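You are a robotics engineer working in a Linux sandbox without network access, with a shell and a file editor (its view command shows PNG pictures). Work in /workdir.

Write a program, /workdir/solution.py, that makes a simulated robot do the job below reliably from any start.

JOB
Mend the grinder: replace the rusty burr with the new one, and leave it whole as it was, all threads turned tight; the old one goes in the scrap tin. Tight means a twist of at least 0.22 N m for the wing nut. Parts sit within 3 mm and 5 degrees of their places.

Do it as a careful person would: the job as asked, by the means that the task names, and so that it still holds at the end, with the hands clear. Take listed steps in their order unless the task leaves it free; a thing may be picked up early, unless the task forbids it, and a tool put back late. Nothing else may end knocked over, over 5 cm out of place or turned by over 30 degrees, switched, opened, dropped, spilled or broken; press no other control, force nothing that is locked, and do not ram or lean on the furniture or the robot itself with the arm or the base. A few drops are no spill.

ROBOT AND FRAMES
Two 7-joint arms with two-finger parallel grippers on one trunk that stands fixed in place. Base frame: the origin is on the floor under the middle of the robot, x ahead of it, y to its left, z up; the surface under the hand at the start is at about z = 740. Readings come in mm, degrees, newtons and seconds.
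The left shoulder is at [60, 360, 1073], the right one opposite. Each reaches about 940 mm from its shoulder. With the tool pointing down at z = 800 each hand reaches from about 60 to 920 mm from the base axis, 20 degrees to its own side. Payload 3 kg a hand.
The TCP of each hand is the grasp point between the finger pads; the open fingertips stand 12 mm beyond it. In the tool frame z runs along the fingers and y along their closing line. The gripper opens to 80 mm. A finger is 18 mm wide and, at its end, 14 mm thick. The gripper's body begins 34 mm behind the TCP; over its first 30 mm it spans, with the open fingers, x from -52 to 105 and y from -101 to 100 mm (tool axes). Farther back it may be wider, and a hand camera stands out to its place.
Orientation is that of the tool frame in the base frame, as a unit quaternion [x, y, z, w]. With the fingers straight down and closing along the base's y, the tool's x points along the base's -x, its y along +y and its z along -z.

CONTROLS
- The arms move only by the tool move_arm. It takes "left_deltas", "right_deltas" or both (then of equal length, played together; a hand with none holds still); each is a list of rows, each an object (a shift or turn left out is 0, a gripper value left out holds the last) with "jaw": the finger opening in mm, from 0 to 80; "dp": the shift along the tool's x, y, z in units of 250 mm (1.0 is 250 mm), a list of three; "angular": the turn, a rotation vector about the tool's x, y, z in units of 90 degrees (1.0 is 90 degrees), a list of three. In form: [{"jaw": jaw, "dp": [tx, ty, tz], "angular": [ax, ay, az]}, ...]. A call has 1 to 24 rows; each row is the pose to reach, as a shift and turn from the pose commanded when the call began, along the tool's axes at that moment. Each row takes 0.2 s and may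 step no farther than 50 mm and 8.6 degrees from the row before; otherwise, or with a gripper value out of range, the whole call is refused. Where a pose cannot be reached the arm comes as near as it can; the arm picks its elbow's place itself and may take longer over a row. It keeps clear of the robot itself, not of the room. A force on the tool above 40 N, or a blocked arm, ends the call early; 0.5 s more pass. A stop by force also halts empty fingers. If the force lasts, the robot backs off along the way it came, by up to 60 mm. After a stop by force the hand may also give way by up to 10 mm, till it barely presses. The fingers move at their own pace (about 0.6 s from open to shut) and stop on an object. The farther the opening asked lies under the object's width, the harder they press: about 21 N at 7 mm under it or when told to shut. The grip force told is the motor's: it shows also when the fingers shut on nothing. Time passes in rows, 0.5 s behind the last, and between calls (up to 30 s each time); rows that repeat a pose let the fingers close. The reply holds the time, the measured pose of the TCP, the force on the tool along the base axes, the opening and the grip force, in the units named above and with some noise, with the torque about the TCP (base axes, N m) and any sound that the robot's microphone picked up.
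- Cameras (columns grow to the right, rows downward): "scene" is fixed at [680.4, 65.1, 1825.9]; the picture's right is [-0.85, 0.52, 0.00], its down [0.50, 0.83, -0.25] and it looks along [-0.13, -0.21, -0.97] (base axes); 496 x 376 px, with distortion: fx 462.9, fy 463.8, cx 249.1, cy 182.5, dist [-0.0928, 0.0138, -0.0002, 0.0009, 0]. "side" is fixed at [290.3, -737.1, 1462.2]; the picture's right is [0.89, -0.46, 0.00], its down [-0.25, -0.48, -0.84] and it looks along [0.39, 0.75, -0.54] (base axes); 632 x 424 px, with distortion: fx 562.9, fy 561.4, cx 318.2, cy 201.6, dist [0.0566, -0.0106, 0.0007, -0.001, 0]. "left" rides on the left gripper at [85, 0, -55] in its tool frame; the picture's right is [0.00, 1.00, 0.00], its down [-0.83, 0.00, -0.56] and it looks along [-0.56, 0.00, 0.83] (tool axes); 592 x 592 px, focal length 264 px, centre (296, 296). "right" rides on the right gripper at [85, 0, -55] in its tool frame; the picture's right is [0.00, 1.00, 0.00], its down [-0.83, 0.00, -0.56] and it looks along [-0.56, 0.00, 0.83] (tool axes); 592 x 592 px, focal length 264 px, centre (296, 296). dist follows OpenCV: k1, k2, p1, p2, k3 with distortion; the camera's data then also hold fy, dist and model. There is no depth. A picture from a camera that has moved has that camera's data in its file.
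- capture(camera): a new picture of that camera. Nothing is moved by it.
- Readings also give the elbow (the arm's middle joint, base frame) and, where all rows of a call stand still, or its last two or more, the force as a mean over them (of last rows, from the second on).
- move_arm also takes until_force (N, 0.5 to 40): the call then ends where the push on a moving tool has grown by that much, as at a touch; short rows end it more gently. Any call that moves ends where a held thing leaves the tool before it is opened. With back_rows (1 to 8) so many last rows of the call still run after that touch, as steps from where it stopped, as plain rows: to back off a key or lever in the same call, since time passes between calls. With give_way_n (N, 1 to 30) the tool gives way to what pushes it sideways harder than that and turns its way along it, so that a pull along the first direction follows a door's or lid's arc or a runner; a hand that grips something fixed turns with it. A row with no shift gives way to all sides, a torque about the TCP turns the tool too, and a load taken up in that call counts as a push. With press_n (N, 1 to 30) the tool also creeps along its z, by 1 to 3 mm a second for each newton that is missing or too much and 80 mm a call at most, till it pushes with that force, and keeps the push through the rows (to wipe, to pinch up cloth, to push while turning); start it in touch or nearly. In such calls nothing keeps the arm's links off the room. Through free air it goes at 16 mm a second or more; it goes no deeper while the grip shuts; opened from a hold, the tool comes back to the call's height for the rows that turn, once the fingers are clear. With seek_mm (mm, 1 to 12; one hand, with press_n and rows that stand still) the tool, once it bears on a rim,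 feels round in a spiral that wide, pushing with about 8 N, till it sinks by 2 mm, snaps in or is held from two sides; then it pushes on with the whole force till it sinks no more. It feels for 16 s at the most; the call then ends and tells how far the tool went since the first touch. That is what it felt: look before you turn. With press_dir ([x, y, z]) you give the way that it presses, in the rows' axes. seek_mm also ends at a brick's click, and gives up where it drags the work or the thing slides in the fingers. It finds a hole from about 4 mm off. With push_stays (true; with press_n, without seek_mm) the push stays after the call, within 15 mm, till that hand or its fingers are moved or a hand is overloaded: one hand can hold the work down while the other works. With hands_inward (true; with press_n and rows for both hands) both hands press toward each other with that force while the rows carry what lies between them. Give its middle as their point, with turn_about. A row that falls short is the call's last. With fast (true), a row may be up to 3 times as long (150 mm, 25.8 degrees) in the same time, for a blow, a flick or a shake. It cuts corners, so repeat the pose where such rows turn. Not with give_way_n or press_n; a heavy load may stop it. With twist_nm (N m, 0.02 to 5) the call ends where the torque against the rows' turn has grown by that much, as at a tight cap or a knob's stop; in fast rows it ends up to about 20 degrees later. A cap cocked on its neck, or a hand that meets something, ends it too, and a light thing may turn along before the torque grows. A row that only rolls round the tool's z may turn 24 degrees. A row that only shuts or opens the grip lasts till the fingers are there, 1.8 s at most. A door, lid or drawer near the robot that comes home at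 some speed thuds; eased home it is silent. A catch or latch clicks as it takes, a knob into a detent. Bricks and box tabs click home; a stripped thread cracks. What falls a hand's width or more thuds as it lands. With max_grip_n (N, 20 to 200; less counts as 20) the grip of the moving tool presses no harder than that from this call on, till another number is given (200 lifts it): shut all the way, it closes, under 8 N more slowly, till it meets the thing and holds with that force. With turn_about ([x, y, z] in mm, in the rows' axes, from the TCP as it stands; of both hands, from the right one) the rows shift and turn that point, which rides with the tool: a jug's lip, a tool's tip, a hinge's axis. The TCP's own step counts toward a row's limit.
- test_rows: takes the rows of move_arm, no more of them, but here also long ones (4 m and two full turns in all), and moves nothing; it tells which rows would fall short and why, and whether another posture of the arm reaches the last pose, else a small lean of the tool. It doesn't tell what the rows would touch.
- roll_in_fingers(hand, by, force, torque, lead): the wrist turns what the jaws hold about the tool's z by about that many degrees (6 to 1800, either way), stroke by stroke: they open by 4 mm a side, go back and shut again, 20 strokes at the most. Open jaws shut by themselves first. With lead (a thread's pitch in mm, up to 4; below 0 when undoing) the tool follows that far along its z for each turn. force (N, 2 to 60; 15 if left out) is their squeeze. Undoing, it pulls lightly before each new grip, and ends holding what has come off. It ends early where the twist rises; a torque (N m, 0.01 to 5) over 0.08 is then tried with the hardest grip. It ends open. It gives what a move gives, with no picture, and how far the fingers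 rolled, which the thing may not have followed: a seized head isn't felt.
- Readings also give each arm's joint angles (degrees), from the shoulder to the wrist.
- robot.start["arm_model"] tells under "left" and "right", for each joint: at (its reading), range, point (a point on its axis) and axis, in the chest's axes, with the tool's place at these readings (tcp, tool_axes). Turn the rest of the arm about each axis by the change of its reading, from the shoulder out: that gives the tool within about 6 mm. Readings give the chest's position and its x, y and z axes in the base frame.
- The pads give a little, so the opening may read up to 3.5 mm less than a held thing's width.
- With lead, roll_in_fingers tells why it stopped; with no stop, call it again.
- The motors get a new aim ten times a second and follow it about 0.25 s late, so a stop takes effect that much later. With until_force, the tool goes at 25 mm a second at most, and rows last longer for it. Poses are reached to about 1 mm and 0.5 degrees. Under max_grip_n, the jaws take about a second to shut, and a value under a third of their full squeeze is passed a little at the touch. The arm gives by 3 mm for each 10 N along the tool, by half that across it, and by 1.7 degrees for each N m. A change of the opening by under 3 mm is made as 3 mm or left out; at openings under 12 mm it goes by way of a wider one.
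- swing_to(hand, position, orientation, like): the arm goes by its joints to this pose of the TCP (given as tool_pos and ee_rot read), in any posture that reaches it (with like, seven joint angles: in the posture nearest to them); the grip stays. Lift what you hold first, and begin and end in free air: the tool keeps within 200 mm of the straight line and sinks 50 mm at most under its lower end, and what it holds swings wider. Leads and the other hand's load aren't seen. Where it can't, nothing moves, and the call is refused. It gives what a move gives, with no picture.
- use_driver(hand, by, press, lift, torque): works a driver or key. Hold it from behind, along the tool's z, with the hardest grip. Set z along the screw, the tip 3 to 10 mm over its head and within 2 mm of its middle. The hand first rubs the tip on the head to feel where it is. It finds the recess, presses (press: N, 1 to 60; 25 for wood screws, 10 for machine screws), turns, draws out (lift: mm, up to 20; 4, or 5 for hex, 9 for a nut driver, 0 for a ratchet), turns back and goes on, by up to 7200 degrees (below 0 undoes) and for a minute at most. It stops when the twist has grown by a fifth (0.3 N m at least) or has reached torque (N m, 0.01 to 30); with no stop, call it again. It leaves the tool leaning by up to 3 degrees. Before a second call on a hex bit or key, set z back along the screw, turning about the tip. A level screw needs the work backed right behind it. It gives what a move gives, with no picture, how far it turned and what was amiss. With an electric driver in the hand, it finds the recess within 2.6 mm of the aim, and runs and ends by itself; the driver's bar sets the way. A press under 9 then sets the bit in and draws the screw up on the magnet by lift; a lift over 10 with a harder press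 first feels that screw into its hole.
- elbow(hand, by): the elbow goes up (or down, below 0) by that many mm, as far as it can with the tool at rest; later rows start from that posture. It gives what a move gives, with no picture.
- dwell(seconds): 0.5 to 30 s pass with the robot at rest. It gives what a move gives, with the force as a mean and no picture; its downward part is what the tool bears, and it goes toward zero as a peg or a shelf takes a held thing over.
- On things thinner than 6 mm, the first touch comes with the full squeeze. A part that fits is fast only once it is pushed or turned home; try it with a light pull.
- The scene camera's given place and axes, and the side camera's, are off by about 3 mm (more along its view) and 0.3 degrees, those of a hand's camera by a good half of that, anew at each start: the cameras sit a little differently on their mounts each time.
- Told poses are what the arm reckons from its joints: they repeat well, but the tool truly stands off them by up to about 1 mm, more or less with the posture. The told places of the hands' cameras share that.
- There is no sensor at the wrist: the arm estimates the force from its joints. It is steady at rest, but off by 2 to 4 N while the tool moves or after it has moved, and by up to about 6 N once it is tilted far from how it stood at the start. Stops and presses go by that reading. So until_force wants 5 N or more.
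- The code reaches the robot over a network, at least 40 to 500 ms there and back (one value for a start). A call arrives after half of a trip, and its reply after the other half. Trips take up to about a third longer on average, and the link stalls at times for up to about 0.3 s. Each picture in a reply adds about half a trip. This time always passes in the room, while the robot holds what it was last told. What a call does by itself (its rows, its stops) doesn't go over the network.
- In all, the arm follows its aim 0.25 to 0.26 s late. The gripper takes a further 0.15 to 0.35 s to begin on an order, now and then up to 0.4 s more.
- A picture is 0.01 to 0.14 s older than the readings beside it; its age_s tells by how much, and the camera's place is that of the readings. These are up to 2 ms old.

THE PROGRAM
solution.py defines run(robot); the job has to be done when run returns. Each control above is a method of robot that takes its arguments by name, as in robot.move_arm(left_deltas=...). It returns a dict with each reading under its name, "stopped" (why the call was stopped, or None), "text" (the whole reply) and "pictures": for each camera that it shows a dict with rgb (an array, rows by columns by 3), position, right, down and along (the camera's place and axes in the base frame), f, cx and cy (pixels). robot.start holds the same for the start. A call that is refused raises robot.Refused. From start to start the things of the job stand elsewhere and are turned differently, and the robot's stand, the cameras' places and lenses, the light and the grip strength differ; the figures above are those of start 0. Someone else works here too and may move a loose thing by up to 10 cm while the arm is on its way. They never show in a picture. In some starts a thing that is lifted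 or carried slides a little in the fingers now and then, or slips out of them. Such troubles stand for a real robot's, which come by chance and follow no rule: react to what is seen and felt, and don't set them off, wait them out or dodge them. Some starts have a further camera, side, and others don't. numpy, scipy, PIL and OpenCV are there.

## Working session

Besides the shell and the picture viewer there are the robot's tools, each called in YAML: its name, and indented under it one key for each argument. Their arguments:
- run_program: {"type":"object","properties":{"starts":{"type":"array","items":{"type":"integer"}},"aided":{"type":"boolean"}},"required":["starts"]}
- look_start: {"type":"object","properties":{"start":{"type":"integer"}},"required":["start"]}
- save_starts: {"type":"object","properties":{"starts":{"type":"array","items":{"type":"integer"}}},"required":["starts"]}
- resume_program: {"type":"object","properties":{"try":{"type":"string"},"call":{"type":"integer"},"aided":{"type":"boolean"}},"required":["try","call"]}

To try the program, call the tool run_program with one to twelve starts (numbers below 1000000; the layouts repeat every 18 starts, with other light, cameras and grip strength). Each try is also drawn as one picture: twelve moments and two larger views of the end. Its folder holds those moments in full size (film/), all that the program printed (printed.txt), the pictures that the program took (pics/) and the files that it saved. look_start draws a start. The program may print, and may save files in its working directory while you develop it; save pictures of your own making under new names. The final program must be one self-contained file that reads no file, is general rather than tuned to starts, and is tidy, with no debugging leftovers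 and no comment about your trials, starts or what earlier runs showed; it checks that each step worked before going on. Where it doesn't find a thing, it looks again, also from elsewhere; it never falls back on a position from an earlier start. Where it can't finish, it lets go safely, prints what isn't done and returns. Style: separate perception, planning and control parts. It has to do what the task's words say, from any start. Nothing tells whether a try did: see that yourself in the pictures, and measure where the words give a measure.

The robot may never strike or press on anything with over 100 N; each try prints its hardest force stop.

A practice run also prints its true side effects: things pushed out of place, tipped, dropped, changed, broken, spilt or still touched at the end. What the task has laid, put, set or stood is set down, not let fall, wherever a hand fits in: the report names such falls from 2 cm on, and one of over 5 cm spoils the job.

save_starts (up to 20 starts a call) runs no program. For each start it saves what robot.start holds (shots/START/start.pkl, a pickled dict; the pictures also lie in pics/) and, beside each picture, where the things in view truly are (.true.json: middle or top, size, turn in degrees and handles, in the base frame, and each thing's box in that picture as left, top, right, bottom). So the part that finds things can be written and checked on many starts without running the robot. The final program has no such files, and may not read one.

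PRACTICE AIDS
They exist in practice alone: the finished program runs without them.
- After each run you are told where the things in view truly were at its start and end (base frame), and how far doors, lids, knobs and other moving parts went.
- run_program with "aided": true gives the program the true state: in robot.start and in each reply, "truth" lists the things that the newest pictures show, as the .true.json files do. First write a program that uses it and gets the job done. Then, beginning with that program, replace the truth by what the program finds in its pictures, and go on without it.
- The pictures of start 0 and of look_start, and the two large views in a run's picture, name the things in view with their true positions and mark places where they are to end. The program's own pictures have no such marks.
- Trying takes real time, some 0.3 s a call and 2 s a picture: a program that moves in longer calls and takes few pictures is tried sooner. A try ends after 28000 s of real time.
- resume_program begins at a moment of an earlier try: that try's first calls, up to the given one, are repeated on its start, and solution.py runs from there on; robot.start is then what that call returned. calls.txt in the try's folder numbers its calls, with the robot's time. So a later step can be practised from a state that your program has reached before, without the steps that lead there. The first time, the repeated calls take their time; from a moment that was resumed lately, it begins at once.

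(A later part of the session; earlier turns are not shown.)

```bash
cd /workdir && cat src/a_*.py src/b_*.py
```

```text
"""Mend the grinder: strip it, put the rusty burr in the scrap tin, fit the new one and rebuild it.

Lengths are in mm and angles in degrees. A pose is a 4 x 4 matrix in the robot's base frame.
The file has five parts: geometry, perception, planning, control and the job itself.
"""
import itertools
from functools import cached_property, partial
from typing import NamedTuple

import cv2
import numpy as np
from scipy.spatial import ConvexHull, cKDTree
from scipy.spatial.distance import cdist
from scipy.spatial.transform import Rotation


class Failed(Exception):
    """A step cannot be done."""


class Retry(Exception):
    """A step went wrong in a way that another attempt can put right."""


# ======================================================================================
# Geometry: poses, solids and the shapes of the things
# ======================================================================================

DOWN = np.array([0.0, 0.0, -1.0])


def shift(x=0.0, y=0.0, z=0.0):
    pose = np.eye(4)
    pose[:3, 3] = x, y, z
    return pose


def turn(x=0.0, y=0.0, z=0.0):
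    """The pose for a rotation vector."""
    pose = np.eye(4)
    pose[:3, :3] = Rotation.from_rotvec([x, y, z], degrees=True).as_matrix()
    return pose


def inverse(pose):
    return np.linalg.inv(pose)


def carry(pose, points):
    return np.asarray(points, float) @ pose[:3, :3].T + pose[:3, 3]


def placed(pose, position):
    """The same orientation at another position."""
    pose = pose.copy()
    pose[:3, 3] = position
    return pose


def rotation_vector(pose):
    return Rotation.from_matrix(pose[:3, :3]).as_rotvec(degrees=True)


def yaw_of(pose):
    return np.degrees(np.arctan2(pose[1, 0], pose[0, 0]))


def tilt_of(pose):
    return np.degrees(np.arccos(np.clip(pose[2, 2], -1, 1)))


def upright(pose):
    return placed(turn(z=yaw_of(pose)), pose[:3, 3])


def wrap(angle, period=360.0):
    return (angle + period / 2) % period - period / 2


def unit(vectors):
    return vectors / (np.linalg.norm(vectors, axis=-1, keepdims=True) + 1e-12)


def angle_between(a, b):
    return np.degrees(np.arccos(np.clip((a * b).sum(-1), -1, 1)))


def along_line(a, b, spacing):
    """Evenly spaced points between a and b, the ends left out."""
    count = max(1, int(round(np.linalg.norm(np.subtract(b, a)) / spacing)))
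    return a + np.outer((np.arange(count) + 0.5) / count, np.subtract(b, a))


class Round:
    """A solid of revolution about z; its profile lists (radius, height) from the foot up."""

    def __init__(self, *profile, at=(0, 0), smooth=False):
        self.radii, self.heights = np.array(profile, float).T
        self.centre = np.array([*at, 0.0])
        self.smooth = smooth
        self.corners = np.vstack([self.circle(radius, height, 8)[0] for radius, height in profile])

    def holds(self, points, margin):
        x, y, z = np.moveaxis(points - self.centre, -1, 0)
        radius = np.interp(z, self.heights, self.radii) + margin
        return (z > self.heights[0] - margin) & (z < self.heights[-1] + margin) & (np.hypot(x, y) < radius)

    def circle(self, radius, height, spacing):
        angles = np.linspace(0, 2 * np.pi, max(12, int(2 * np.pi * radius / spacing)), endpoint=False)
        cos, sin = np.cos(angles), np.sin(angles)
        return self.centre + np.c_[radius * cos, radius * sin, height + 0 * cos], np.c_[-sin, cos, 0 * cos]

    def edges(self, eye, spacing):
        """The rims and the outline seen from the eye, as pairs of points and their directions."""
        profile = list(zip(self.radii, self.heights))
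        found = [] if self.smooth else [self.circle(*rim, spacing) for rim in profile]
        x, y, z = eye - self.centre
        for (r0, z0), (r1, z1) in zip(profile, profile[1:]):
            cosine = (r0 + (r1 - r0) / (z1 - z0) * (z - z0)) / np.hypot(x, y) if z1 > z0 else 1
            if abs(cosine) < 1:
                for angle in np.arctan2(y, x) + np.arccos(cosine) * np.array([-1, 1]):
                    a, b = ([r * np.cos(angle), r * np.sin(angle), h] for r, h in ((r0, z0), (r1, z1)))
                    points = self.centre + along_line(a, b, spacing)
                    found.append((points, np.tile(unit(np.subtract(b, a)), (len(points), 1))))
        return found

    def skin(self, spacing):
        profile = np.r_[[[0, self.heights[0]]], np.c_[self.radii, self.heights], [[0, self.heights[-1]]]]
        rims = np.vstack([profile[1:-1]] + [along_line(a, b, spacing) for a, b in zip(profile, profile[1:])])
        return np.vstack([self.circle(*rim, spacing)[0] for rim in rims])


class Convex:
    """The convex solid round some corners."""

    def __init__(self, corners):
        self.corners = np.array(corners, float)
        hull = ConvexHull(self.corners)
        self.planes = np.unique(hull.equations.round(6), axis=0)
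        self.facets = self.corners[hull.simplices]
        self.creases = [self.corners[np.intersect1d(hull.simplices[a], hull.simplices[b])]
                        for a, others in enumerate(hull.neighbors) for b in others
                        if a < b and hull.equations[a, :3] @ hull.equations[b, :3] < 0.999]

    def holds(self, points, margin):
        return (points @ self.planes[:, :3].T + self.planes[:, 3] < margin).all(-1)

    def edges(self, eye, spacing):
        lines = [(along_line(a, b, spacing), unit(b - a)) for a, b in self.creases]
        return [(points, np.tile(direction, (len(points), 1))) for points, direction in lines]

    def skin(self, spacing):
        points = np.vstack([self.corners] + [along_line(a, end, spacing / 2) for a, b, c in self.facets
                                             for end in along_line(b, c, spacing / 2)])
        cells = np.unique((points // spacing).astype(int), axis=0, return_index=True)[1]
        return np.vstack([self.corners, points[cells]])


def block(xs, ys, zs):
    return Convex(list(itertools.product(xs, ys, zs)))


def square(side, zs):
    return block((-side / 2, side / 2), (-side / 2, side / 2), zs)


def slab(outline, thickness):
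    """An outline in x and z, drawn out along y."""
    return Convex([(x, y, z) for x, z in outline for y in (-thickness / 2, thickness / 2)])


class Shape:
    """Solids with hollows cut out of them. The origin is the middle of the foot."""

    def __init__(self, solids, hollows=(), period=0, grain=6.0, lies=()):
        self.solids, self.hollows = list(solids), list(hollows)
        self.period = period            # the turn after which it looks the same; 0 if it is round
        self.grain = grain
        self.corners = np.vstack([solid.corners for solid in self.solids])
        # Its poses at rest on a level surface: upright, and tipped over by each rotation vector in lies.
        self.rests = [self.grounded(turn(*tipped), 0.0) for tipped in [(0, 0), *lies]]

    def lowest(self, pose):
        return (self.corners @ pose[2, :3]).min() + pose[2, 3]

    def grounded(self, pose, height):
        """The pose, raised or lowered until the shape's lowest point is at the height."""
        return shift(z=height - self.lowest(pose)) @ pose

    @cached_property
    def skin(self):
        points = np.vstack([solid.skin(self.grain) for solid in self.solids + self.hollows])
        around = np.array(list(itertools.product((-0.6, 0, 0.6), repeat=3)))
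        return points[self.holds(points[:, None] + around).any(1)] if self.hollows else points

    @cached_property
    def middle(self):
        return (self.skin.min(0) + self.skin.max(0)) / 2

    @cached_property
    def radius(self):
        return np.linalg.norm(self.skin - self.middle, axis=1).max()

    @cached_property
    def height(self):
        return self.skin[:, 2].max()

    @cached_property
    def falls(self):
        """A lookup of directions that may point down, and the one that does so once the shape has toppled from each."""
        cells = np.array(list(itertools.product(*map(np.linspace, self.skin.min(0), self.skin.max(0), [31] * 3))))
        levers = self.corners[ConvexHull(self.corners).vertices] - cells[self.holds(cells)].mean(0)
        heights, angles = np.linspace(-1, 1, 4000), np.arange(4000) * np.pi * (3 - 5 ** 0.5)
        starts = downs = np.c_[np.sqrt(1 - heights ** 2) * np.cos(angles), np.sqrt(1 - heights ** 2) * np.sin(angles), heights]
        for step in np.geomspace(0.1, 0.002, 200):
            lever = levers[(downs @ levers.T).argmax(1)]
            downs = unit(downs - step * unit(lever - downs * (lever * downs).sum(1, keepdims=True)))
        return cKDTree(starts), downs

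    def topple(self, downs):
        """The directions in the shape's frame that point down at rest, if it is let go with these pointing down."""
        starts, ends = self.falls
        return ends[starts.query(downs)[1]]

    def toppled(self, pose, height):
        """The pose at rest on a surface at the height, if it is let go there in the given pose."""
        rest = carry(placed(pose, 0), self.topple(-pose[2, :3]))
        tipping = turn(*unit(np.cross(rest, DOWN)) * angle_between(rest, DOWN))
        middle = carry(pose, self.middle)
        return self.grounded(shift(*middle) @ tipping @ shift(*-middle) @ pose, height)

    def holds(self, points):
        inside = np.any([solid.holds(points, -0.15) for solid in self.solids], axis=0)
        for hollow in self.hollows:
            inside &= ~hollow.holds(points, 0.15)
        return inside

    def touches(self, points, margin):
        """Whether any of the points is within the margin of the solids."""
        points = points[np.linalg.norm(points - self.middle, axis=1) < self.radius + margin]
        return len(points) > 0 and any(solid.holds(points, margin).any() for solid in self.solids)

    def edges(self, eye, spacing):
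        pieces = [piece for solid in self.solids + self.hollows for piece in solid.edges(eye, spacing)]
        return np.vstack([piece[0] for piece in pieces]), np.vstack([piece[1] for piece in pieces])

    def hides(self, points, eye):
        """Which of the points lie behind the shape as the eye sees them (all in the shape's frame)."""
        rays = unit(eye - points)
        offsets = self.middle - points
        nearest = (offsets * rays).sum(1)
        chord = np.sqrt(np.maximum(self.radius ** 2 - (offsets ** 2).sum(1) + nearest ** 2, 0))
        first = np.maximum(nearest - chord, 0)
        last = np.minimum(nearest + chord, np.linalg.norm(eye - points, axis=1))
        crossing = last > first
        steps = first[crossing, None] + np.outer((last - first)[crossing], np.linspace(0, 1, 48) ** 1.4)
        hidden = np.zeros(len(points), bool)
        hidden[crossing] = self.holds(points[crossing, None] + steps[..., None] * rays[crossing, None]).any(1)
        return hidden
```

```bash
cd /workdir && cat src/c_*.py src/d_*.py
```

```text
WING = [(8, 1), (22.8, 10), (22.8, 21.8), (15.6, 21.8), (8, 13)]
NUT = Shape([Round((10.5, 0), (10.5, 14)), slab(WING, 5.8), slab([(-x, z) for x, z in WING], 5.8)],
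            [Round((5.1, 0), (5.1, 14))], period=180, grain=3, lies=[(87, 23), (87, -23), (134, 0), (180, 0)])
BUSH = Shape([Round((14, 0), (14, 8))], [Round((5.8, 0), (5.8, 8))], grain=3, lies=[(90, 0)])
KNOB = Round((7, 7), (8.5, 16), (11, 28), (12, 35), (11.7, 39), (10.5, 43), (8, 46.5), (4, 48.5), (1, 49),
             at=(68, 0), smooth=True)
CRANK = Shape([square(29, (0, 13)), block((14.5, 78), (-7.6, 7.6), (0, 7)), KNOB],
              [square(17.6, (0, 13))], period=360, grain=4, lies=[(84, 9), (-84, 9), (0, 156)])
BELL = Shape([Round((39, 0), (39, 36.2), (27, 36.2), (27, 82))],
             [Round((34.5, 0), (34.5, 32), (22.2, 32), (22.2, 82))], lies=[(90, 0), (105, 0), (180, 0)])
RUNNER = Shape([Round((26, 0), (26, 11), (12.3, 11), (12.3, 75.2)), square(17, (75.2, 88))],
               [square(10.8, (0, 88))], period=90, grain=4, lies=[(102, 0), (71, 71)])
BURR = Shape([Round((27, 0), (27, 13))], [Round((5.4, 0), (5.4, 13))], grain=4, lies=[(90, 0)])
SPOUT = Convex([(x, y, z + rise) for x in (-11.5, 11.5) for y, z in ((-38, 47), (-86, 29)) for rise in (0, 9)])
BASE = Shape([block((-58.7, 58.7), (-44, 44), (0, 9.5)), Round((35, 10), (26, 30), (27, 38), (41, 48), smooth=True),
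              Round((40.8, 48), (40.8, 60), (33.3, 60), (33.3, 63.6)), SPOUT], period=360)
SPINDLE = Shape([Round((4.85, 64), (4.85, 181), (3.9, 182))], grain=3)
TIN = Shape([block((-60, 60), (-50, 50), (0, 25))], [block((-56, 56), (-46, 46), (4, 25))], period=180, grain=4)
LEAFLET = Shape([Convex([(x, y, z) for x in (-210, 210) for y, z in ((-96, 0), (39, 265), (45, 0))])],
                period=360, grain=14)

# The hand, in the tool frame; a finger's origin is on the face of its pad.
PAD = Shape([block((-9, 8.7), (-0.15, 8.95), (-5.5, 9.6))])
FINGER = Shape([block((-9, 9), (0.5, 14), (-5.5, 11)),
                Convex([(x, y, z) for x in (-10, 10)
                        for y, z in ((8, -5.5), (15, -5.5), (31, -22), (38, -36), (15, -36), (15, -17))])])
PALM = Shape([slab([(side * x, z) for side in (-1, 1) for x, z in ((19, -34), (25, -60), (32, -100), (32, -137))], 204)])
WRIST = Shape([block((-52, -20), (-25, 25), (-82, -42)), slab([(74, -62), (96, -47), (111, -69), (89, -84)], 30),
               slab([(30, -90), (80, -62), (89, -80), (30, -107)], 16), Round((48, -290), (48, -107))])
CAMERA_MOUNT = shift(85, 0, -55) @ turn(y=-34.3) @ turn(z=90)


def pads(gap):
    return [(PAD, turn(z=side) @ shift(y=gap / 2)) for side in (0, 180)]


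def hand_pieces(tool, gap):
    """The shapes of the hand with their poses."""
    return [(FINGER, tool @ local) for _, local in pads(gap)] + [(PALM, tool), (WRIST, tool)]


# ======================================================================================
# Perception: pictures, and fitting the shapes to the edges in them
# ======================================================================================

class View:
    """A picture from a hand's camera, with the camera's pose on the tool and the tool's pose."""

    def __init__(self, picture, mount, tool=np.eye(4), screens=()):
        self.picture, self.image, self.focal = picture, picture['rgb'], picture['f']
        self.mount, self.tool, self.camera = mount, tool, tool @ mount
        self.centre = np.array([picture['cx'], picture['cy']]) - 0.5
        self.screens = list(screens)    # (shape, pose) of what stands in the way, such as the hand
        self.eye, self.size = self.camera[:3, 3], np.array(self.image.shape[1::-1])

    def from_tool(self):
        """The same view in the tool's frame, with only the fingers and the palm in the way."""
        return View(self.picture, self.mount, screens=[(shape, inverse(self.tool) @ pose) for shape, pose in self.screens[:3]])

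    def project(self, points):
        local = carry(inverse(self.camera), points)
        return self.centre + self.focal * local[..., :2] / np.maximum(local[..., 2:], 1.0)

    def at_height(self, pixels, height):
        """Where the rays through the pixels meet a level plane."""
        rays = np.c_[(pixels - self.centre) / self.focal, np.ones(len(pixels))] @ self.camera[:3, :3].T
        return self.eye + rays * ((height - self.eye[2]) / np.minimum(rays[:, 2:], -1e-3))

    def shows(self, points, screens=()):
        """Which of the points are in the picture and not behind one of the screens."""
        pixels = self.project(points)
        shown = ((pixels > 4) & (pixels < self.size - 5)).all(1)
        for shape, pose in [*screens, *self.screens]:
            back = inverse(pose)
            shown[shown] = ~shape.hides(carry(back, points[shown]), carry(back, self.eye))
        return shown

    def outline(self, shape, pose, screens=(), pixels_apart=3.0):
        """The shape's edges that show, as points and directions in the shape's own frame."""
        eye = carry(inverse(pose), self.eye)
        spacing = pixels_apart * np.linalg.norm(eye - shape.middle) / self.focal
        points, directions = shape.edges(eye, max(spacing, shape.radius / 40))
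        shown = self.shows(carry(pose, points), [(shape, pose), *screens])
        return points[shown], directions[shown]

    def normals(self, points, directions):
        """The pixels of edge points and the directions across the edge there."""
        pixels = self.project(points)
        along = unit(self.project(points + 0.1 * directions) - pixels)
        return pixels, along[:, ::-1] * [1, -1]

    @cached_property
    def tones(self):
        lab = cv2.cvtColor(self.image.astype(np.float32) / 255, cv2.COLOR_RGB2Lab)
        return cv2.GaussianBlur(lab, (0, 0), 0.6)

    def steps(self, pixels, normals, reach):
        """Colour steps across each edge point within reach: their offsets and their weights (0 to 1)."""
        offsets = np.arange(-reach - 1.5, reach + 1.6, 0.5)
        across = pixels[:, None] + offsets[:, None] * normals[:, None]
        along = normals[:, None, ::-1] * [1, -1]
        profile = sum(cv2.remap(self.tones, (across + side * along).astype(np.float32), None, cv2.INTER_CUBIC,
                                borderMode=cv2.BORDER_REPLICATE) for side in (-1.5, 0, 1.5)) / 3
        slope = np.linalg.norm(profile[:, 2:] - profile[:, :-2], axis=2)
        before, here, after = slope[:, :-2], slope[:, 1:-1], slope[:, 2:]
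        peak = (here > before) & (here >= after)
        fine = 0.25 * (after - before) / np.where(peak, 2 * here - before - after, np.inf)
        return offsets[2:-2] + fine, peak * here ** 2 / (here ** 2 + 2.0 ** 2)

    @cached_property
    def edge_maps(self):
        """For eight directions, how much of an edge crosses each pixel (0 to 1, or a little below 0)."""
        tones = cv2.GaussianBlur(self.tones, (0, 0), 0.6)
        dx, dy = (cv2.Sobel(tones, cv2.CV_32F, *order, scale=1 / 8) for order in ((1, 0), (0, 1)))
        xx, xy, yy = (dx * dx).sum(2), (dx * dy).sum(2), (dy * dy).sum(2)
        angles = np.arange(8) * np.pi / 4
        return np.array([((xx - yy) * np.cos(a) + 2 * xy * np.sin(a)) / (xx + yy + 1.2 ** 2) for a in angles])

    @cached_property
    def colours(self):
        """Masks of the colours that tell the things apart, judged against the table, which fills most of the view."""
        red, green, blue = np.moveaxis(np.log(cv2.GaussianBlur(self.image, (0, 0), 1.0) + 6.0), 2, 0)
        redder, bluer, lighter = (tone - np.median(tone[:len(tone) * 3 // 5]) for tone in (red - green, blue - green, green))
        rough = np.abs(self.edge_maps[:2]).max(0) > 0.5
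        table = (np.abs(redder) < 0.09) & (np.abs(bluer) < 0.16) & ~rough
        blue, red = (redder < -0.3) & (bluer > 0.65) & (lighter < -0.3), (redder > 0.6) & (bluer > 0.25)
        return {'table': table, 'blue': blue, 'red': red, 'other': ~(table | red | blue),
                'paper': (np.abs(redder) < 0.14) & (bluer > 0.22) & (lighter > -0.15)}

    def only(self, colour):
        """The view with nothing in it but the filled patches of one colour."""
        outlines = cv2.findContours(self.colours[colour].astype(np.uint8), cv2.RETR_EXTERNAL, cv2.CHAIN_APPROX_NONE)[0]
        image = cv2.drawContours(np.zeros(self.image.shape, np.uint8), outlines, -1, (255, 255, 255), cv2.FILLED)
        return View({**self.picture, 'rgb': cv2.GaussianBlur(image, (0, 0), 1.5)}, self.mount, self.tool, self.screens)

    def covered(self, pieces):
        """The mask of the pixels on which the given shapes lie."""
        mask = np.zeros(self.image.shape[:2], np.uint8)
        for shape, pose in pieces:
            for solid in shape.solids:
                points = carry(pose, solid.corners)
                points = points[carry(inverse(self.camera), points)[:, 2] > 5]
                if len(points):
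                    cv2.fillConvexPoly(mask, cv2.convexHull(self.project(points).round().astype(np.int32)), 1)
        return cv2.dilate(mask, np.ones((7, 7), np.uint8)) > 0

    def sample(self, mask, points):
        """The values of a mask where a grid of points is seen; 0 outside the picture."""
        return cv2.remap(mask.astype(np.float32), self.project(points).astype(np.float32), None, cv2.INTER_LINEAR)

    def ripple(self, pose, radii):
        """How much the lightness wavers along circles about a pose's z axis, as it does over radial grooves."""
        angles = np.radians(np.arange(0, 360, 2))
        points = carry(pose, [np.c_[radius * np.cos(angles), radius * np.sin(angles), 0 * angles] for radius in radii])
        lightness = self.sample(self.tones[..., 0], points)
        wavering = np.abs(lightness - np.roll(lightness, 3, axis=1))
        return np.median(wavering.ravel()[self.shows(points.reshape(-1, 3))]) / np.median(lightness)


def moved(pose, change, pivot):
    """The pose after a shift and a turn (six numbers, base axes) about a point."""
    return shift(*(pivot + change[:3])) @ turn(*change[3:]) @ shift(*-pivot) @ pose


def refine(shapes, pose, views, slack, screens=(), reach=4.0, pivot=None):
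    """Fit a rigid group of shapes to the edges near them.

    shapes: (shape, its pose in the group); slack: how far the group may be off, as six numbers
    (shift and turn in base axes) or as a 6 x 6 matrix whose columns are such changes.
    Returns the pose and the share of the edges that the pictures bear out.
    """
    slack = np.diag(slack) if np.ndim(slack) == 1 else slack
    pivot = pose[:3, 3].copy() if pivot is None else pivot
    start, amounts, support = pose, np.zeros(6), 0.0
    for sweep, width in enumerate(np.geomspace(reach, 1.2, 3)):
        group = [(shape, pose @ local) for shape, local in shapes]
        found = []
        for view, (index, (shape, local)) in itertools.product(views, enumerate(shapes)):
            others = [*group[:index], *group[index + 1:], *screens]
            points, directions = view.outline(shape, pose @ local, others)
            if len(points):
                pixels, normals = view.normals(carry(pose @ local, points), directions @ (pose @ local)[:3, :3].T)
                found.append((view, carry(local, points), pixels, normals, *view.steps(pixels, normals, 2 * width)))
        if sum(len(entry[1]) for entry in found) < 12:
            return start, 0.0
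        for spread in np.geomspace(width, width / 2, 4):
            nudged = [moved(start, slack @ (amounts + 1e-3 * axis), pivot) for axis in np.eye(6)]
            normal, gradient, hits = np.eye(6), -amounts, []
            for view, points, pixels, normals, offsets, weights in found:
                now, *then = (((view.project(carry(p, points)) - pixels) * normals).sum(1) for p in [pose, *nudged])
                jacobian = (np.transpose(then) - now[:, None]) / 1e-3
                misses = offsets - now[:, None]
                likely = weights * np.exp(-0.5 * (misses / spread) ** 2)
                trust = likely / (likely.sum(1, keepdims=True) + 0.3) / (2.0 * spread) ** 2
                normal = normal + jacobian.T @ (jacobian * trust.sum(1, keepdims=True))
                gradient = gradient + jacobian.T @ (trust * misses).sum(1)
                hits.append(likely.max(1))
            amounts = amounts + np.linalg.solve(normal, gradient)
            pose = moved(start, slack @ amounts, pivot)
            support = np.concatenate(hits).mean()
    return pose, support


def edge_scores(group, views, offsets, screens=()):
    """For each of the shifts, how well the outlines of a group of placed shapes lie on edges (0 to 1)."""
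    total, count = np.zeros(len(offsets)), 20
    for view, (index, (shape, pose)) in itertools.product(views, enumerate(group)):
        points, directions = view.outline(shape, pose, [*group[:index], *group[index + 1:], *screens], 5.0)
        points = carry(pose, points)
        normals = view.normals(points, directions @ pose[:3, :3].T)[1]
        bins = np.round(np.arctan2(normals[:, 1], normals[:, 0]) * 8 / np.pi).astype(int) % 8
        pixels = np.clip(view.project(points + offsets[:, None]).round().astype(int), 0, view.size - 1)
        total += view.edge_maps[bins, pixels[..., 1], pixels[..., 0]].sum(1)
        count += len(points)
    return total / count


def search(shapes, pose, views, radius, yaws, screens=(), plane=(0, 1)):
    """The shift within a radius along two axes, and the turn among the yaws, at which a group of shapes suits best.

    Returns the score (0 to 1) and the pose.
    """
    pivot = carry(pose @ shapes[0][1], shapes[0][0].middle)
    step = 1.5 * min(np.linalg.norm(view.eye - pivot) / view.focal for view in views)
    line = np.arange(-np.ceil(radius / step), np.ceil(radius / step) + 1) * step
    offsets = np.array([(a, b) for a in line for b in line if np.hypot(a, b) <= radius + step]) @ np.eye(3)[list(plane)]
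    best = (-1.0, pose)
    for yaw in yaws:
        turned = moved(pose, np.array([0, 0, 0, 0, 0, yaw]), pivot)
        scores = edge_scores([(shape, turned @ local) for shape, local in shapes], views, offsets, screens)
        if scores.max() > best[0]:
            best = (scores.max(), shift(*offsets[scores.argmax()]) @ turned)
    return best


def alone(shape):
    return [(shape, np.eye(4))]


def calibrate(picture, gap):
    """The pose of a hand's camera on the tool, from a picture of the wide open finger pads; None if they don't show."""
    views = [View(picture, CAMERA_MOUNT)]
    offsets = np.array(list(itertools.product(np.arange(-6, 6.1, 0.4), repeat=3)))
    error = shift(*offsets[edge_scores(pads(gap), views, offsets).argmax()])
    error, support = refine(pads(gap), error, views, [3, 3, 3, 0.05, 0.05, 0.15], reach=3.0)
    return inverse(error) @ CAMERA_MOUNT if support > 0.2 else None
```

```bash
cd /workdir && cat src/e_*.py
```

```text
# How far a thing may be from where it is thought to be: three shifts and three turns.
ON_TABLE = [4, 4, 0.7, 0.1, 0.1, 4]
ASKEW = [4, 4, 4, 8, 8, 8]
ON_SPINDLE = [0.6, 0.6, 2, 2, 2, 4]
IN_FINGERS = [1.0, 0.3, 0.25, 0.3, 1.0, 0.3]
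SLID = [4, 0.3, 4, 0.5, 10, 0.5]


class Thing:
    """Something in the room, and where it is believed to be."""

    def __init__(self, name, shape, seat=None, colour='other', seen=0.42):
        self.name, self.shape, self.colour = name, shape, colour
        self.seat = seat                # the height of its foot in the grinder
        self.seen = seen                # the share of its edges that must show for it to count as seen
        self.pose = None                # None while it is in a hand or its place is unknown
        self.lost_at = None

    @property
    def middle(self):
        return carry(self.pose, self.shape.middle)

    @property
    def stands(self):
        return tilt_of(self.pose) < 10

    def lose(self, pose):
        """Note that it was last known at this pose and has to be looked for."""
        self.pose, self.lost_at = None, pose


def best_turn(shape, pose, views, yaws, screens):
    """The pose, turned about the shape's own axis by the one of the yaws that suits the views best."""
    return max((search(alone(shape), pose @ turn(z=yaw), views, 0, [0], screens) for yaw in yaws),
               key=lambda found: found[0])[1]


def in_fingers(shape, held, views):
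    """The pose in the tool of a held shape that was last at held, and the support for it."""
    views = [view.from_tool() for view in views]
    still = refine(alone(shape), held, views, IN_FINGERS, reach=2.5, pivot=np.zeros(3))
    angles = range(-24, 25, 3) if still[1] > 0.5 else range(-60, 61, 3)
    starts = [search(alone(shape), turn(y=angle) @ held, views, 11, [0], plane=(0, 2)) for angle in angles]
    slid = refine(alone(shape), max(starts, key=lambda start: start[0])[1], views, SLID, reach=2.5, pivot=np.zeros(3))
    return slid if slid[1] > still[1] + 0.02 else still


def lying(shape, pose, views, screens):
    """Fit a loose shape near a pose: flat on the table if it can be, else propped up on something."""
    fits = []
    if tilt_of(pose) < 12:
        fits.append(refine(alone(shape), upright(pose), views, ON_TABLE, screens, reach=3.0))
    if len(shape.rests) > 1:
        pivot = carry(pose, shape.middle)
        for reach in (5.0, 3.0):
            pose, support = refine(alone(shape), pose, views, ASKEW, screens, reach=reach, pivot=pivot)
        fits.append((pose, support - 0.05 * len(fits)))
    return max(fits, key=lambda fit: fit[1])


class World:
    """What is known of the table and the things on it."""

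    CELL = 5.0
    CORNER = np.array([150.0, -800.0])
    CELLS = (200, 300)

    def __init__(self):
        self.table = 740.0
        self.bare = np.zeros(self.CELLS, bool)
        self.axis = None                # the foot of the spindle, turned as the crank was found
        self.base, self.spindle = Thing('grinder', BASE, 0, 'blue', 0.3), Thing('spindle', SPINDLE, 0)
        self.old_burr, self.new_burr = Thing('rusty burr', BURR, 64), Thing('new burr', BURR, 64)
        self.runner, self.bell = Thing('runner', RUNNER, 77), Thing('bell', BELL, 60)
        self.crank, self.bush = Thing('crank', CRANK, 152), Thing('bush', BUSH, 165)
        self.nut = Thing('wing nut', NUT, 173)
        self.tin = Thing('scrap tin', TIN, colour='red', seen=0.18)
        self.leaflet = Thing('leaflet', LEAFLET, colour='paper', seen=0.15)
        self.grinder = [self.base, self.spindle, self.old_burr, self.runner, self.bell, self.crank, self.bush, self.nut]
        self.things = self.grinder + [self.new_burr, self.tin, self.leaflet]

    def obstacles(self, *left_out):
        return [thing for thing in self.things if thing.pose is not None and thing not in left_out]

    def pieces(self, *left_out):
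        return [(thing.shape, thing.pose) for thing in self.obstacles(*left_out)]

    def on_grinder(self, pose):
        return np.linalg.norm((pose - self.axis)[:2, 3]) < 12

    def beside(self, pose):
        """The things that something at this pose lies on, in or under."""
        return [thing for thing in self.obstacles() if np.linalg.norm((thing.pose - pose)[:2, 3]) < 22]

    def seat_of(self, part):
        """Where a part belongs in the grinder. The crank follows the square on the runner."""
        if part is self.crank and self.runner.pose is not None:
            turned = wrap(yaw_of(self.runner.pose) - yaw_of(self.axis), 90)
            return placed(self.axis @ turn(z=turned), self.runner.pose[:3, 3] + [0, 0, part.seat - self.runner.seat])
        return self.spindle.pose @ shift(z=part.seat)

    def seated(self, part):
        """Whether a part is down in its place. Until the nut clamps them, all but the bell may sit a little askew."""
        if part.pose is None:
            return False
        if part is self.crank and abs(wrap(yaw_of(part.pose) - yaw_of(self.axis))) > 4.5:
            return False
        play = 2.2 if part is self.bell else 4.5
        return np.abs(part.pose - self.axis @ shift(z=part.seat))[:3, 3].max() < play and tilt_of(part.pose) < 2 * play

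    def grid(self):
        """The middles of the cells of the table's map."""
        cells = np.moveaxis(np.indices(self.CELLS), 0, -1) * self.CELL + self.CORNER
        return np.dstack([cells, np.full(self.CELLS, self.table)])

    def map_table(self, view):
        """Mark the cells where the view shows the bare table, or a known thing on it other than the leaflet."""
        bare = (view.colours['table'] | view.covered(self.pieces(self.leaflet))) & ~view.covered(view.screens)
        self.bare |= view.sample(bare, self.grid()) > 0.5

    def table_top(self):
        """The mask of the cells that lie within the outline of the table."""
        outlines = cv2.findContours(self.bare.astype(np.uint8), cv2.RETR_EXTERNAL, cv2.CHAIN_APPROX_SIMPLE)[0]
        return cv2.fillConvexPoly(np.zeros(self.CELLS, np.uint8), cv2.convexHull(max(outlines, key=cv2.contourArea)), 1)

    def patches(self, thing, view):
        """Places where the view shows something of the thing's colour and size that no known thing explains."""
        places = self.grid() + [0, 0, min(thing.shape.height / 2, 25)]
        coloured = view.colours[thing.colour] & ~view.covered(view.screens)
        shown = view.sample(coloured & ~view.covered(self.pieces(thing)), places)
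        if thing.lost_at is not None:   # it may have come to lie in the tin or on the grinder's foot
            shown += view.sample(coloured & ~view.covered(self.pieces(thing, self.tin, self.base)), places)
            shown *= np.where(self.bare, 0.5, 0.25)
        spread = thing.shape.radius / 2 / self.CELL
        near, far = (cv2.GaussianBlur(shown * self.table_top(), (0, 0), spread * scale) for scale in (0.8, 2.4))
        peaks = (near - far == cv2.dilate(near - far, np.ones((7, 7)))) & (near - far > 0.07)
        return list(places[peaks][np.argsort((far - near)[peaks])[:8]])

    def presence(self, thing, pose, view):
        """How far (0 to 1) the view bears out that something other than the table fills the thing's outline at a pose."""
        points = carry(pose, thing.shape.skin)
        filled = view.sample(~view.colours['table'], points[None])[0] * view.shows(points, self.pieces(thing))
        return min(1.0, filled.mean() / 0.45)

    def candidates(self, thing, view, places, shapes=None):
        """Poses in which the view may show a thing that rests near one of the places, with scores; the best first."""
        shape, known, found = thing.shape, self.pieces(thing), []
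        for place, rest in itertools.product(places, shape.rests):
            period = shape.period if tilt_of(rest) % 180 < 1 else 360
            pose = shift(*(place - carry(rest, shape.middle))[:2], self.table) @ rest
            yaws = np.arange(0, max(period, 1), 6)
            score, pose = search(shapes or alone(shape), pose, [view], 15 + shape.radius / 3, yaws, known)
            found.append((score * self.presence(thing, pose, view), pose))
        return sorted(found, key=lambda candidate: -candidate[0])

    def spot(self, thing, views, shapes=None):
        """Search the views for a thing that stands on the table; its pose or None."""
        found, tried = [], []
        for view in views:
            places = [place for place in self.patches(thing, view)
                      if all(np.linalg.norm(place - other) > 15 for other in tried)]
            tried += places
            found += [candidate for candidate in self.candidates(thing, view, places, shapes) if tilt_of(candidate[1]) < 1]
        found.sort(key=lambda candidate: -candidate[0])
        fits = [refine(shapes or alone(thing.shape), pose, views, ON_TABLE, self.pieces(thing), reach=3.0) for _, pose in found[:3]]
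        pose, support = max(fits, key=lambda fit: fit[1], default=(None, 0.0))
        return pose if support > thing.seen else None

    def leads(self, thing, view):
        """The places where the view may show a lost thing, the likeliest first; it is unlikely to have gone far."""
        rated = [(score * np.exp(-np.linalg.norm((pose - thing.lost_at)[:2, 3]) / 800), carry(pose, thing.shape.middle))
                 for score, pose in self.candidates(thing, view, self.patches(thing, view))]
        return [place for score, place in sorted(rated, key=lambda lead: -lead[0]) if score > thing.seen / 2]

    def locate(self, thing, views, place):
        """Work out from close views how a thing lies near a place; returns its pose and the support for that."""
        fits = []
        for view in views:
            for _, pose in self.candidates(thing, view, [place])[:3]:
                ray = view.eye - carry(pose, thing.shape.middle)
                starts = [shift(*ray * rise / ray[2]) @ pose for rise in (0, 8)]
                fits += [lying(thing.shape, start, views, self.pieces(thing)) for start in starts]
        fits = [(pose, support * np.mean([self.presence(thing, pose, view) for view in views])) for pose, support in fits]
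        pose, support = max(fits, key=lambda fit: fit[1])
        return self.right_side_up(thing, pose, views[-1]), support

    def right_side_up(self, thing, pose, view):
        """A ring's outline is the same either way up; only the new burr has an upper side that matters, the grooved one."""
        if thing.shape not in (BURR, BUSH):
            return pose
        flip = shift(z=thing.shape.height) @ turn(x=180)
        top = pose if tilt_of(pose) < 90 else pose @ flip
        smooth = thing is self.new_burr and tilt_of(top) < 45 and view.ripple(top @ shift(z=BURR.height), (15, 19, 23)) < 0.06
        return top @ flip if smooth else top

    def spot_grinder(self, views):
        """Find the whole grinder."""
        body = alone(BASE) + [(BELL, shift(z=self.bell.seat)), (BUSH, shift(z=self.bush.seat))]
        pose = self.spot(self.base, views, body)
        if pose is not None:
            self.base.pose = self.axis = pose
            self.measure_grinder(views)

    def measure_grinder(self, views):
        """Fit the whole grinder, with the turns of its crank and its nut; it also tells the height of the table."""
        def best_turn_of(part, yaws):
            pose = best_turn(part.shape, self.axis @ shift(z=part.seat), views, yaws, [])
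            return turn(z=yaw_of(pose) - yaw_of(self.axis))

        turns = {self.base: best_turn_of(self.base, yaw_of(self.base.pose) - yaw_of(self.axis) + np.array([0, 180])),
                 self.crank: best_turn_of(self.crank, range(0, 360, 4)),
                 self.nut: best_turn_of(self.nut, range(0, 180, 4))}
        parts = [self.base, self.bell, self.crank, self.bush, self.nut]
        group = [(part.shape, shift(z=part.seat) @ turns.get(part, np.eye(4))) for part in parts]
        pose = upright(refine(group, self.axis, views, [4, 4, 4, 0.01, 0.01, 2])[0])
        for part in self.grinder:
            part.pose = pose @ shift(z=part.seat) @ turns.get(part, turns[self.crank])
        self.follow(self.crank, views)
        self.axis = self.spindle.pose = placed(turn(z=yaw_of(self.crank.pose)), pose[:3, 3])
        self.table = pose[2, 3]

    def spot_leaflet(self, views):
        """Find the leaflet, which stands near the grinder and faces the robot, by the outline of its paper."""
        views = [view.only('paper') for view in views]
        known = self.pieces(self.leaflet)
        rough = []
        for view in views:
            rows, columns = np.nonzero((view.image[..., 0] > 0) & ~view.covered(known + view.screens))
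            places = view.at_height(np.c_[columns, rows][::20], self.table + 80)
            rough += list(places[np.linalg.norm(places - self.base.middle, axis=1) < 450])
        if rough:
            pose = shift(*np.median(rough, axis=0)[:2], self.table) @ turn(z=-90)
            pose = search(alone(LEAFLET), pose, views, 150, np.arange(-30, 31, 3), known)[1]
            pose, support = refine(alone(LEAFLET), pose, views, [8, 8, 0.1, 0.01, 0.01, 2], known)
            self.leaflet.pose = pose if support > self.leaflet.seen else None

    def survey(self, views):
        """Find in the views what is still missing; returns the things that remain so."""
        for view in views:
            self.map_table(view)
        if self.base.pose is None:
            self.spot_grinder(views)
        if self.leaflet.pose is None and self.base.pose is not None:
            self.spot_leaflet(views)
        for thing in (self.tin, self.new_burr):
            if thing.pose is None:
                thing.pose = self.spot(thing, views)
        for view in views:
            self.map_table(view)
        return [thing for thing in (self.base, self.leaflet, self.tin, self.new_burr) if thing.pose is None]

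    def follow(self, thing, views):
        """Bring the pose of a thing up to date from views of its place; returns whether it is there."""
        shape, pose, known = thing.shape, thing.pose, self.pieces(thing)
        half = shape.period // 2
        if self.on_grinder(pose):
            pose = best_turn(shape, pose, views, range(-half, half + 1, 3), known)
            pose, support = refine(alone(shape), pose, views, ON_SPINDLE, known, reach=3.0)
        else:
            half = min(half, 45) if thing.stands and shape is not CRANK else 15
            pose = search(alone(shape), pose, views, 20, range(-half, half + 1, 3), known)[1]
            pose, support = lying(shape, pose, views, known)
        if support > thing.seen:
            thing.pose = upright(pose) if tilt_of(pose) < 2 else pose
        return support > thing.seen

    def on_spindle(self, part, views):
        """Look whether a lost part is on the spindle, where the crank may hang askew; returns whether it is there."""
        known, half = self.pieces(part), part.shape.period // 2
        starts = []
        for rise, droop in itertools.product(range(0, 16, 3), (0, 8, 16) if part is self.crank else (0,)):
            for yaw in range(-half, half + 1, 4):
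                pose = self.axis @ shift(z=part.seat + rise) @ turn(z=yaw) @ turn(y=droop)
                starts.append(search(alone(part.shape), pose, views[:2], 0, [0], known))
        starts.sort(key=lambda start: -start[0])
        fits = [refine(alone(part.shape), pose, views, ON_SPINDLE, known, reach=3.0) for _, pose in starts[:5]]
        pose, support = max(fits, key=lambda fit: fit[1])
        if support > part.seen:
            part.pose = pose
        return support > part.seen

    def sight_spindle(self, views):
        """Measure the spindle as the arm reckons it in the posture from which the views were taken."""
        screens = self.pieces(self.spindle)
        pose, support = refine(alone(SPINDLE), self.axis, views, [1, 1, 0.7, 0.01, 0.01, 0.01], screens, reach=3.0,
                               pivot=carry(self.axis, [0, 0, SPINDLE.height]))
        self.spindle.pose = pose if support > self.spindle.seen else self.axis
```

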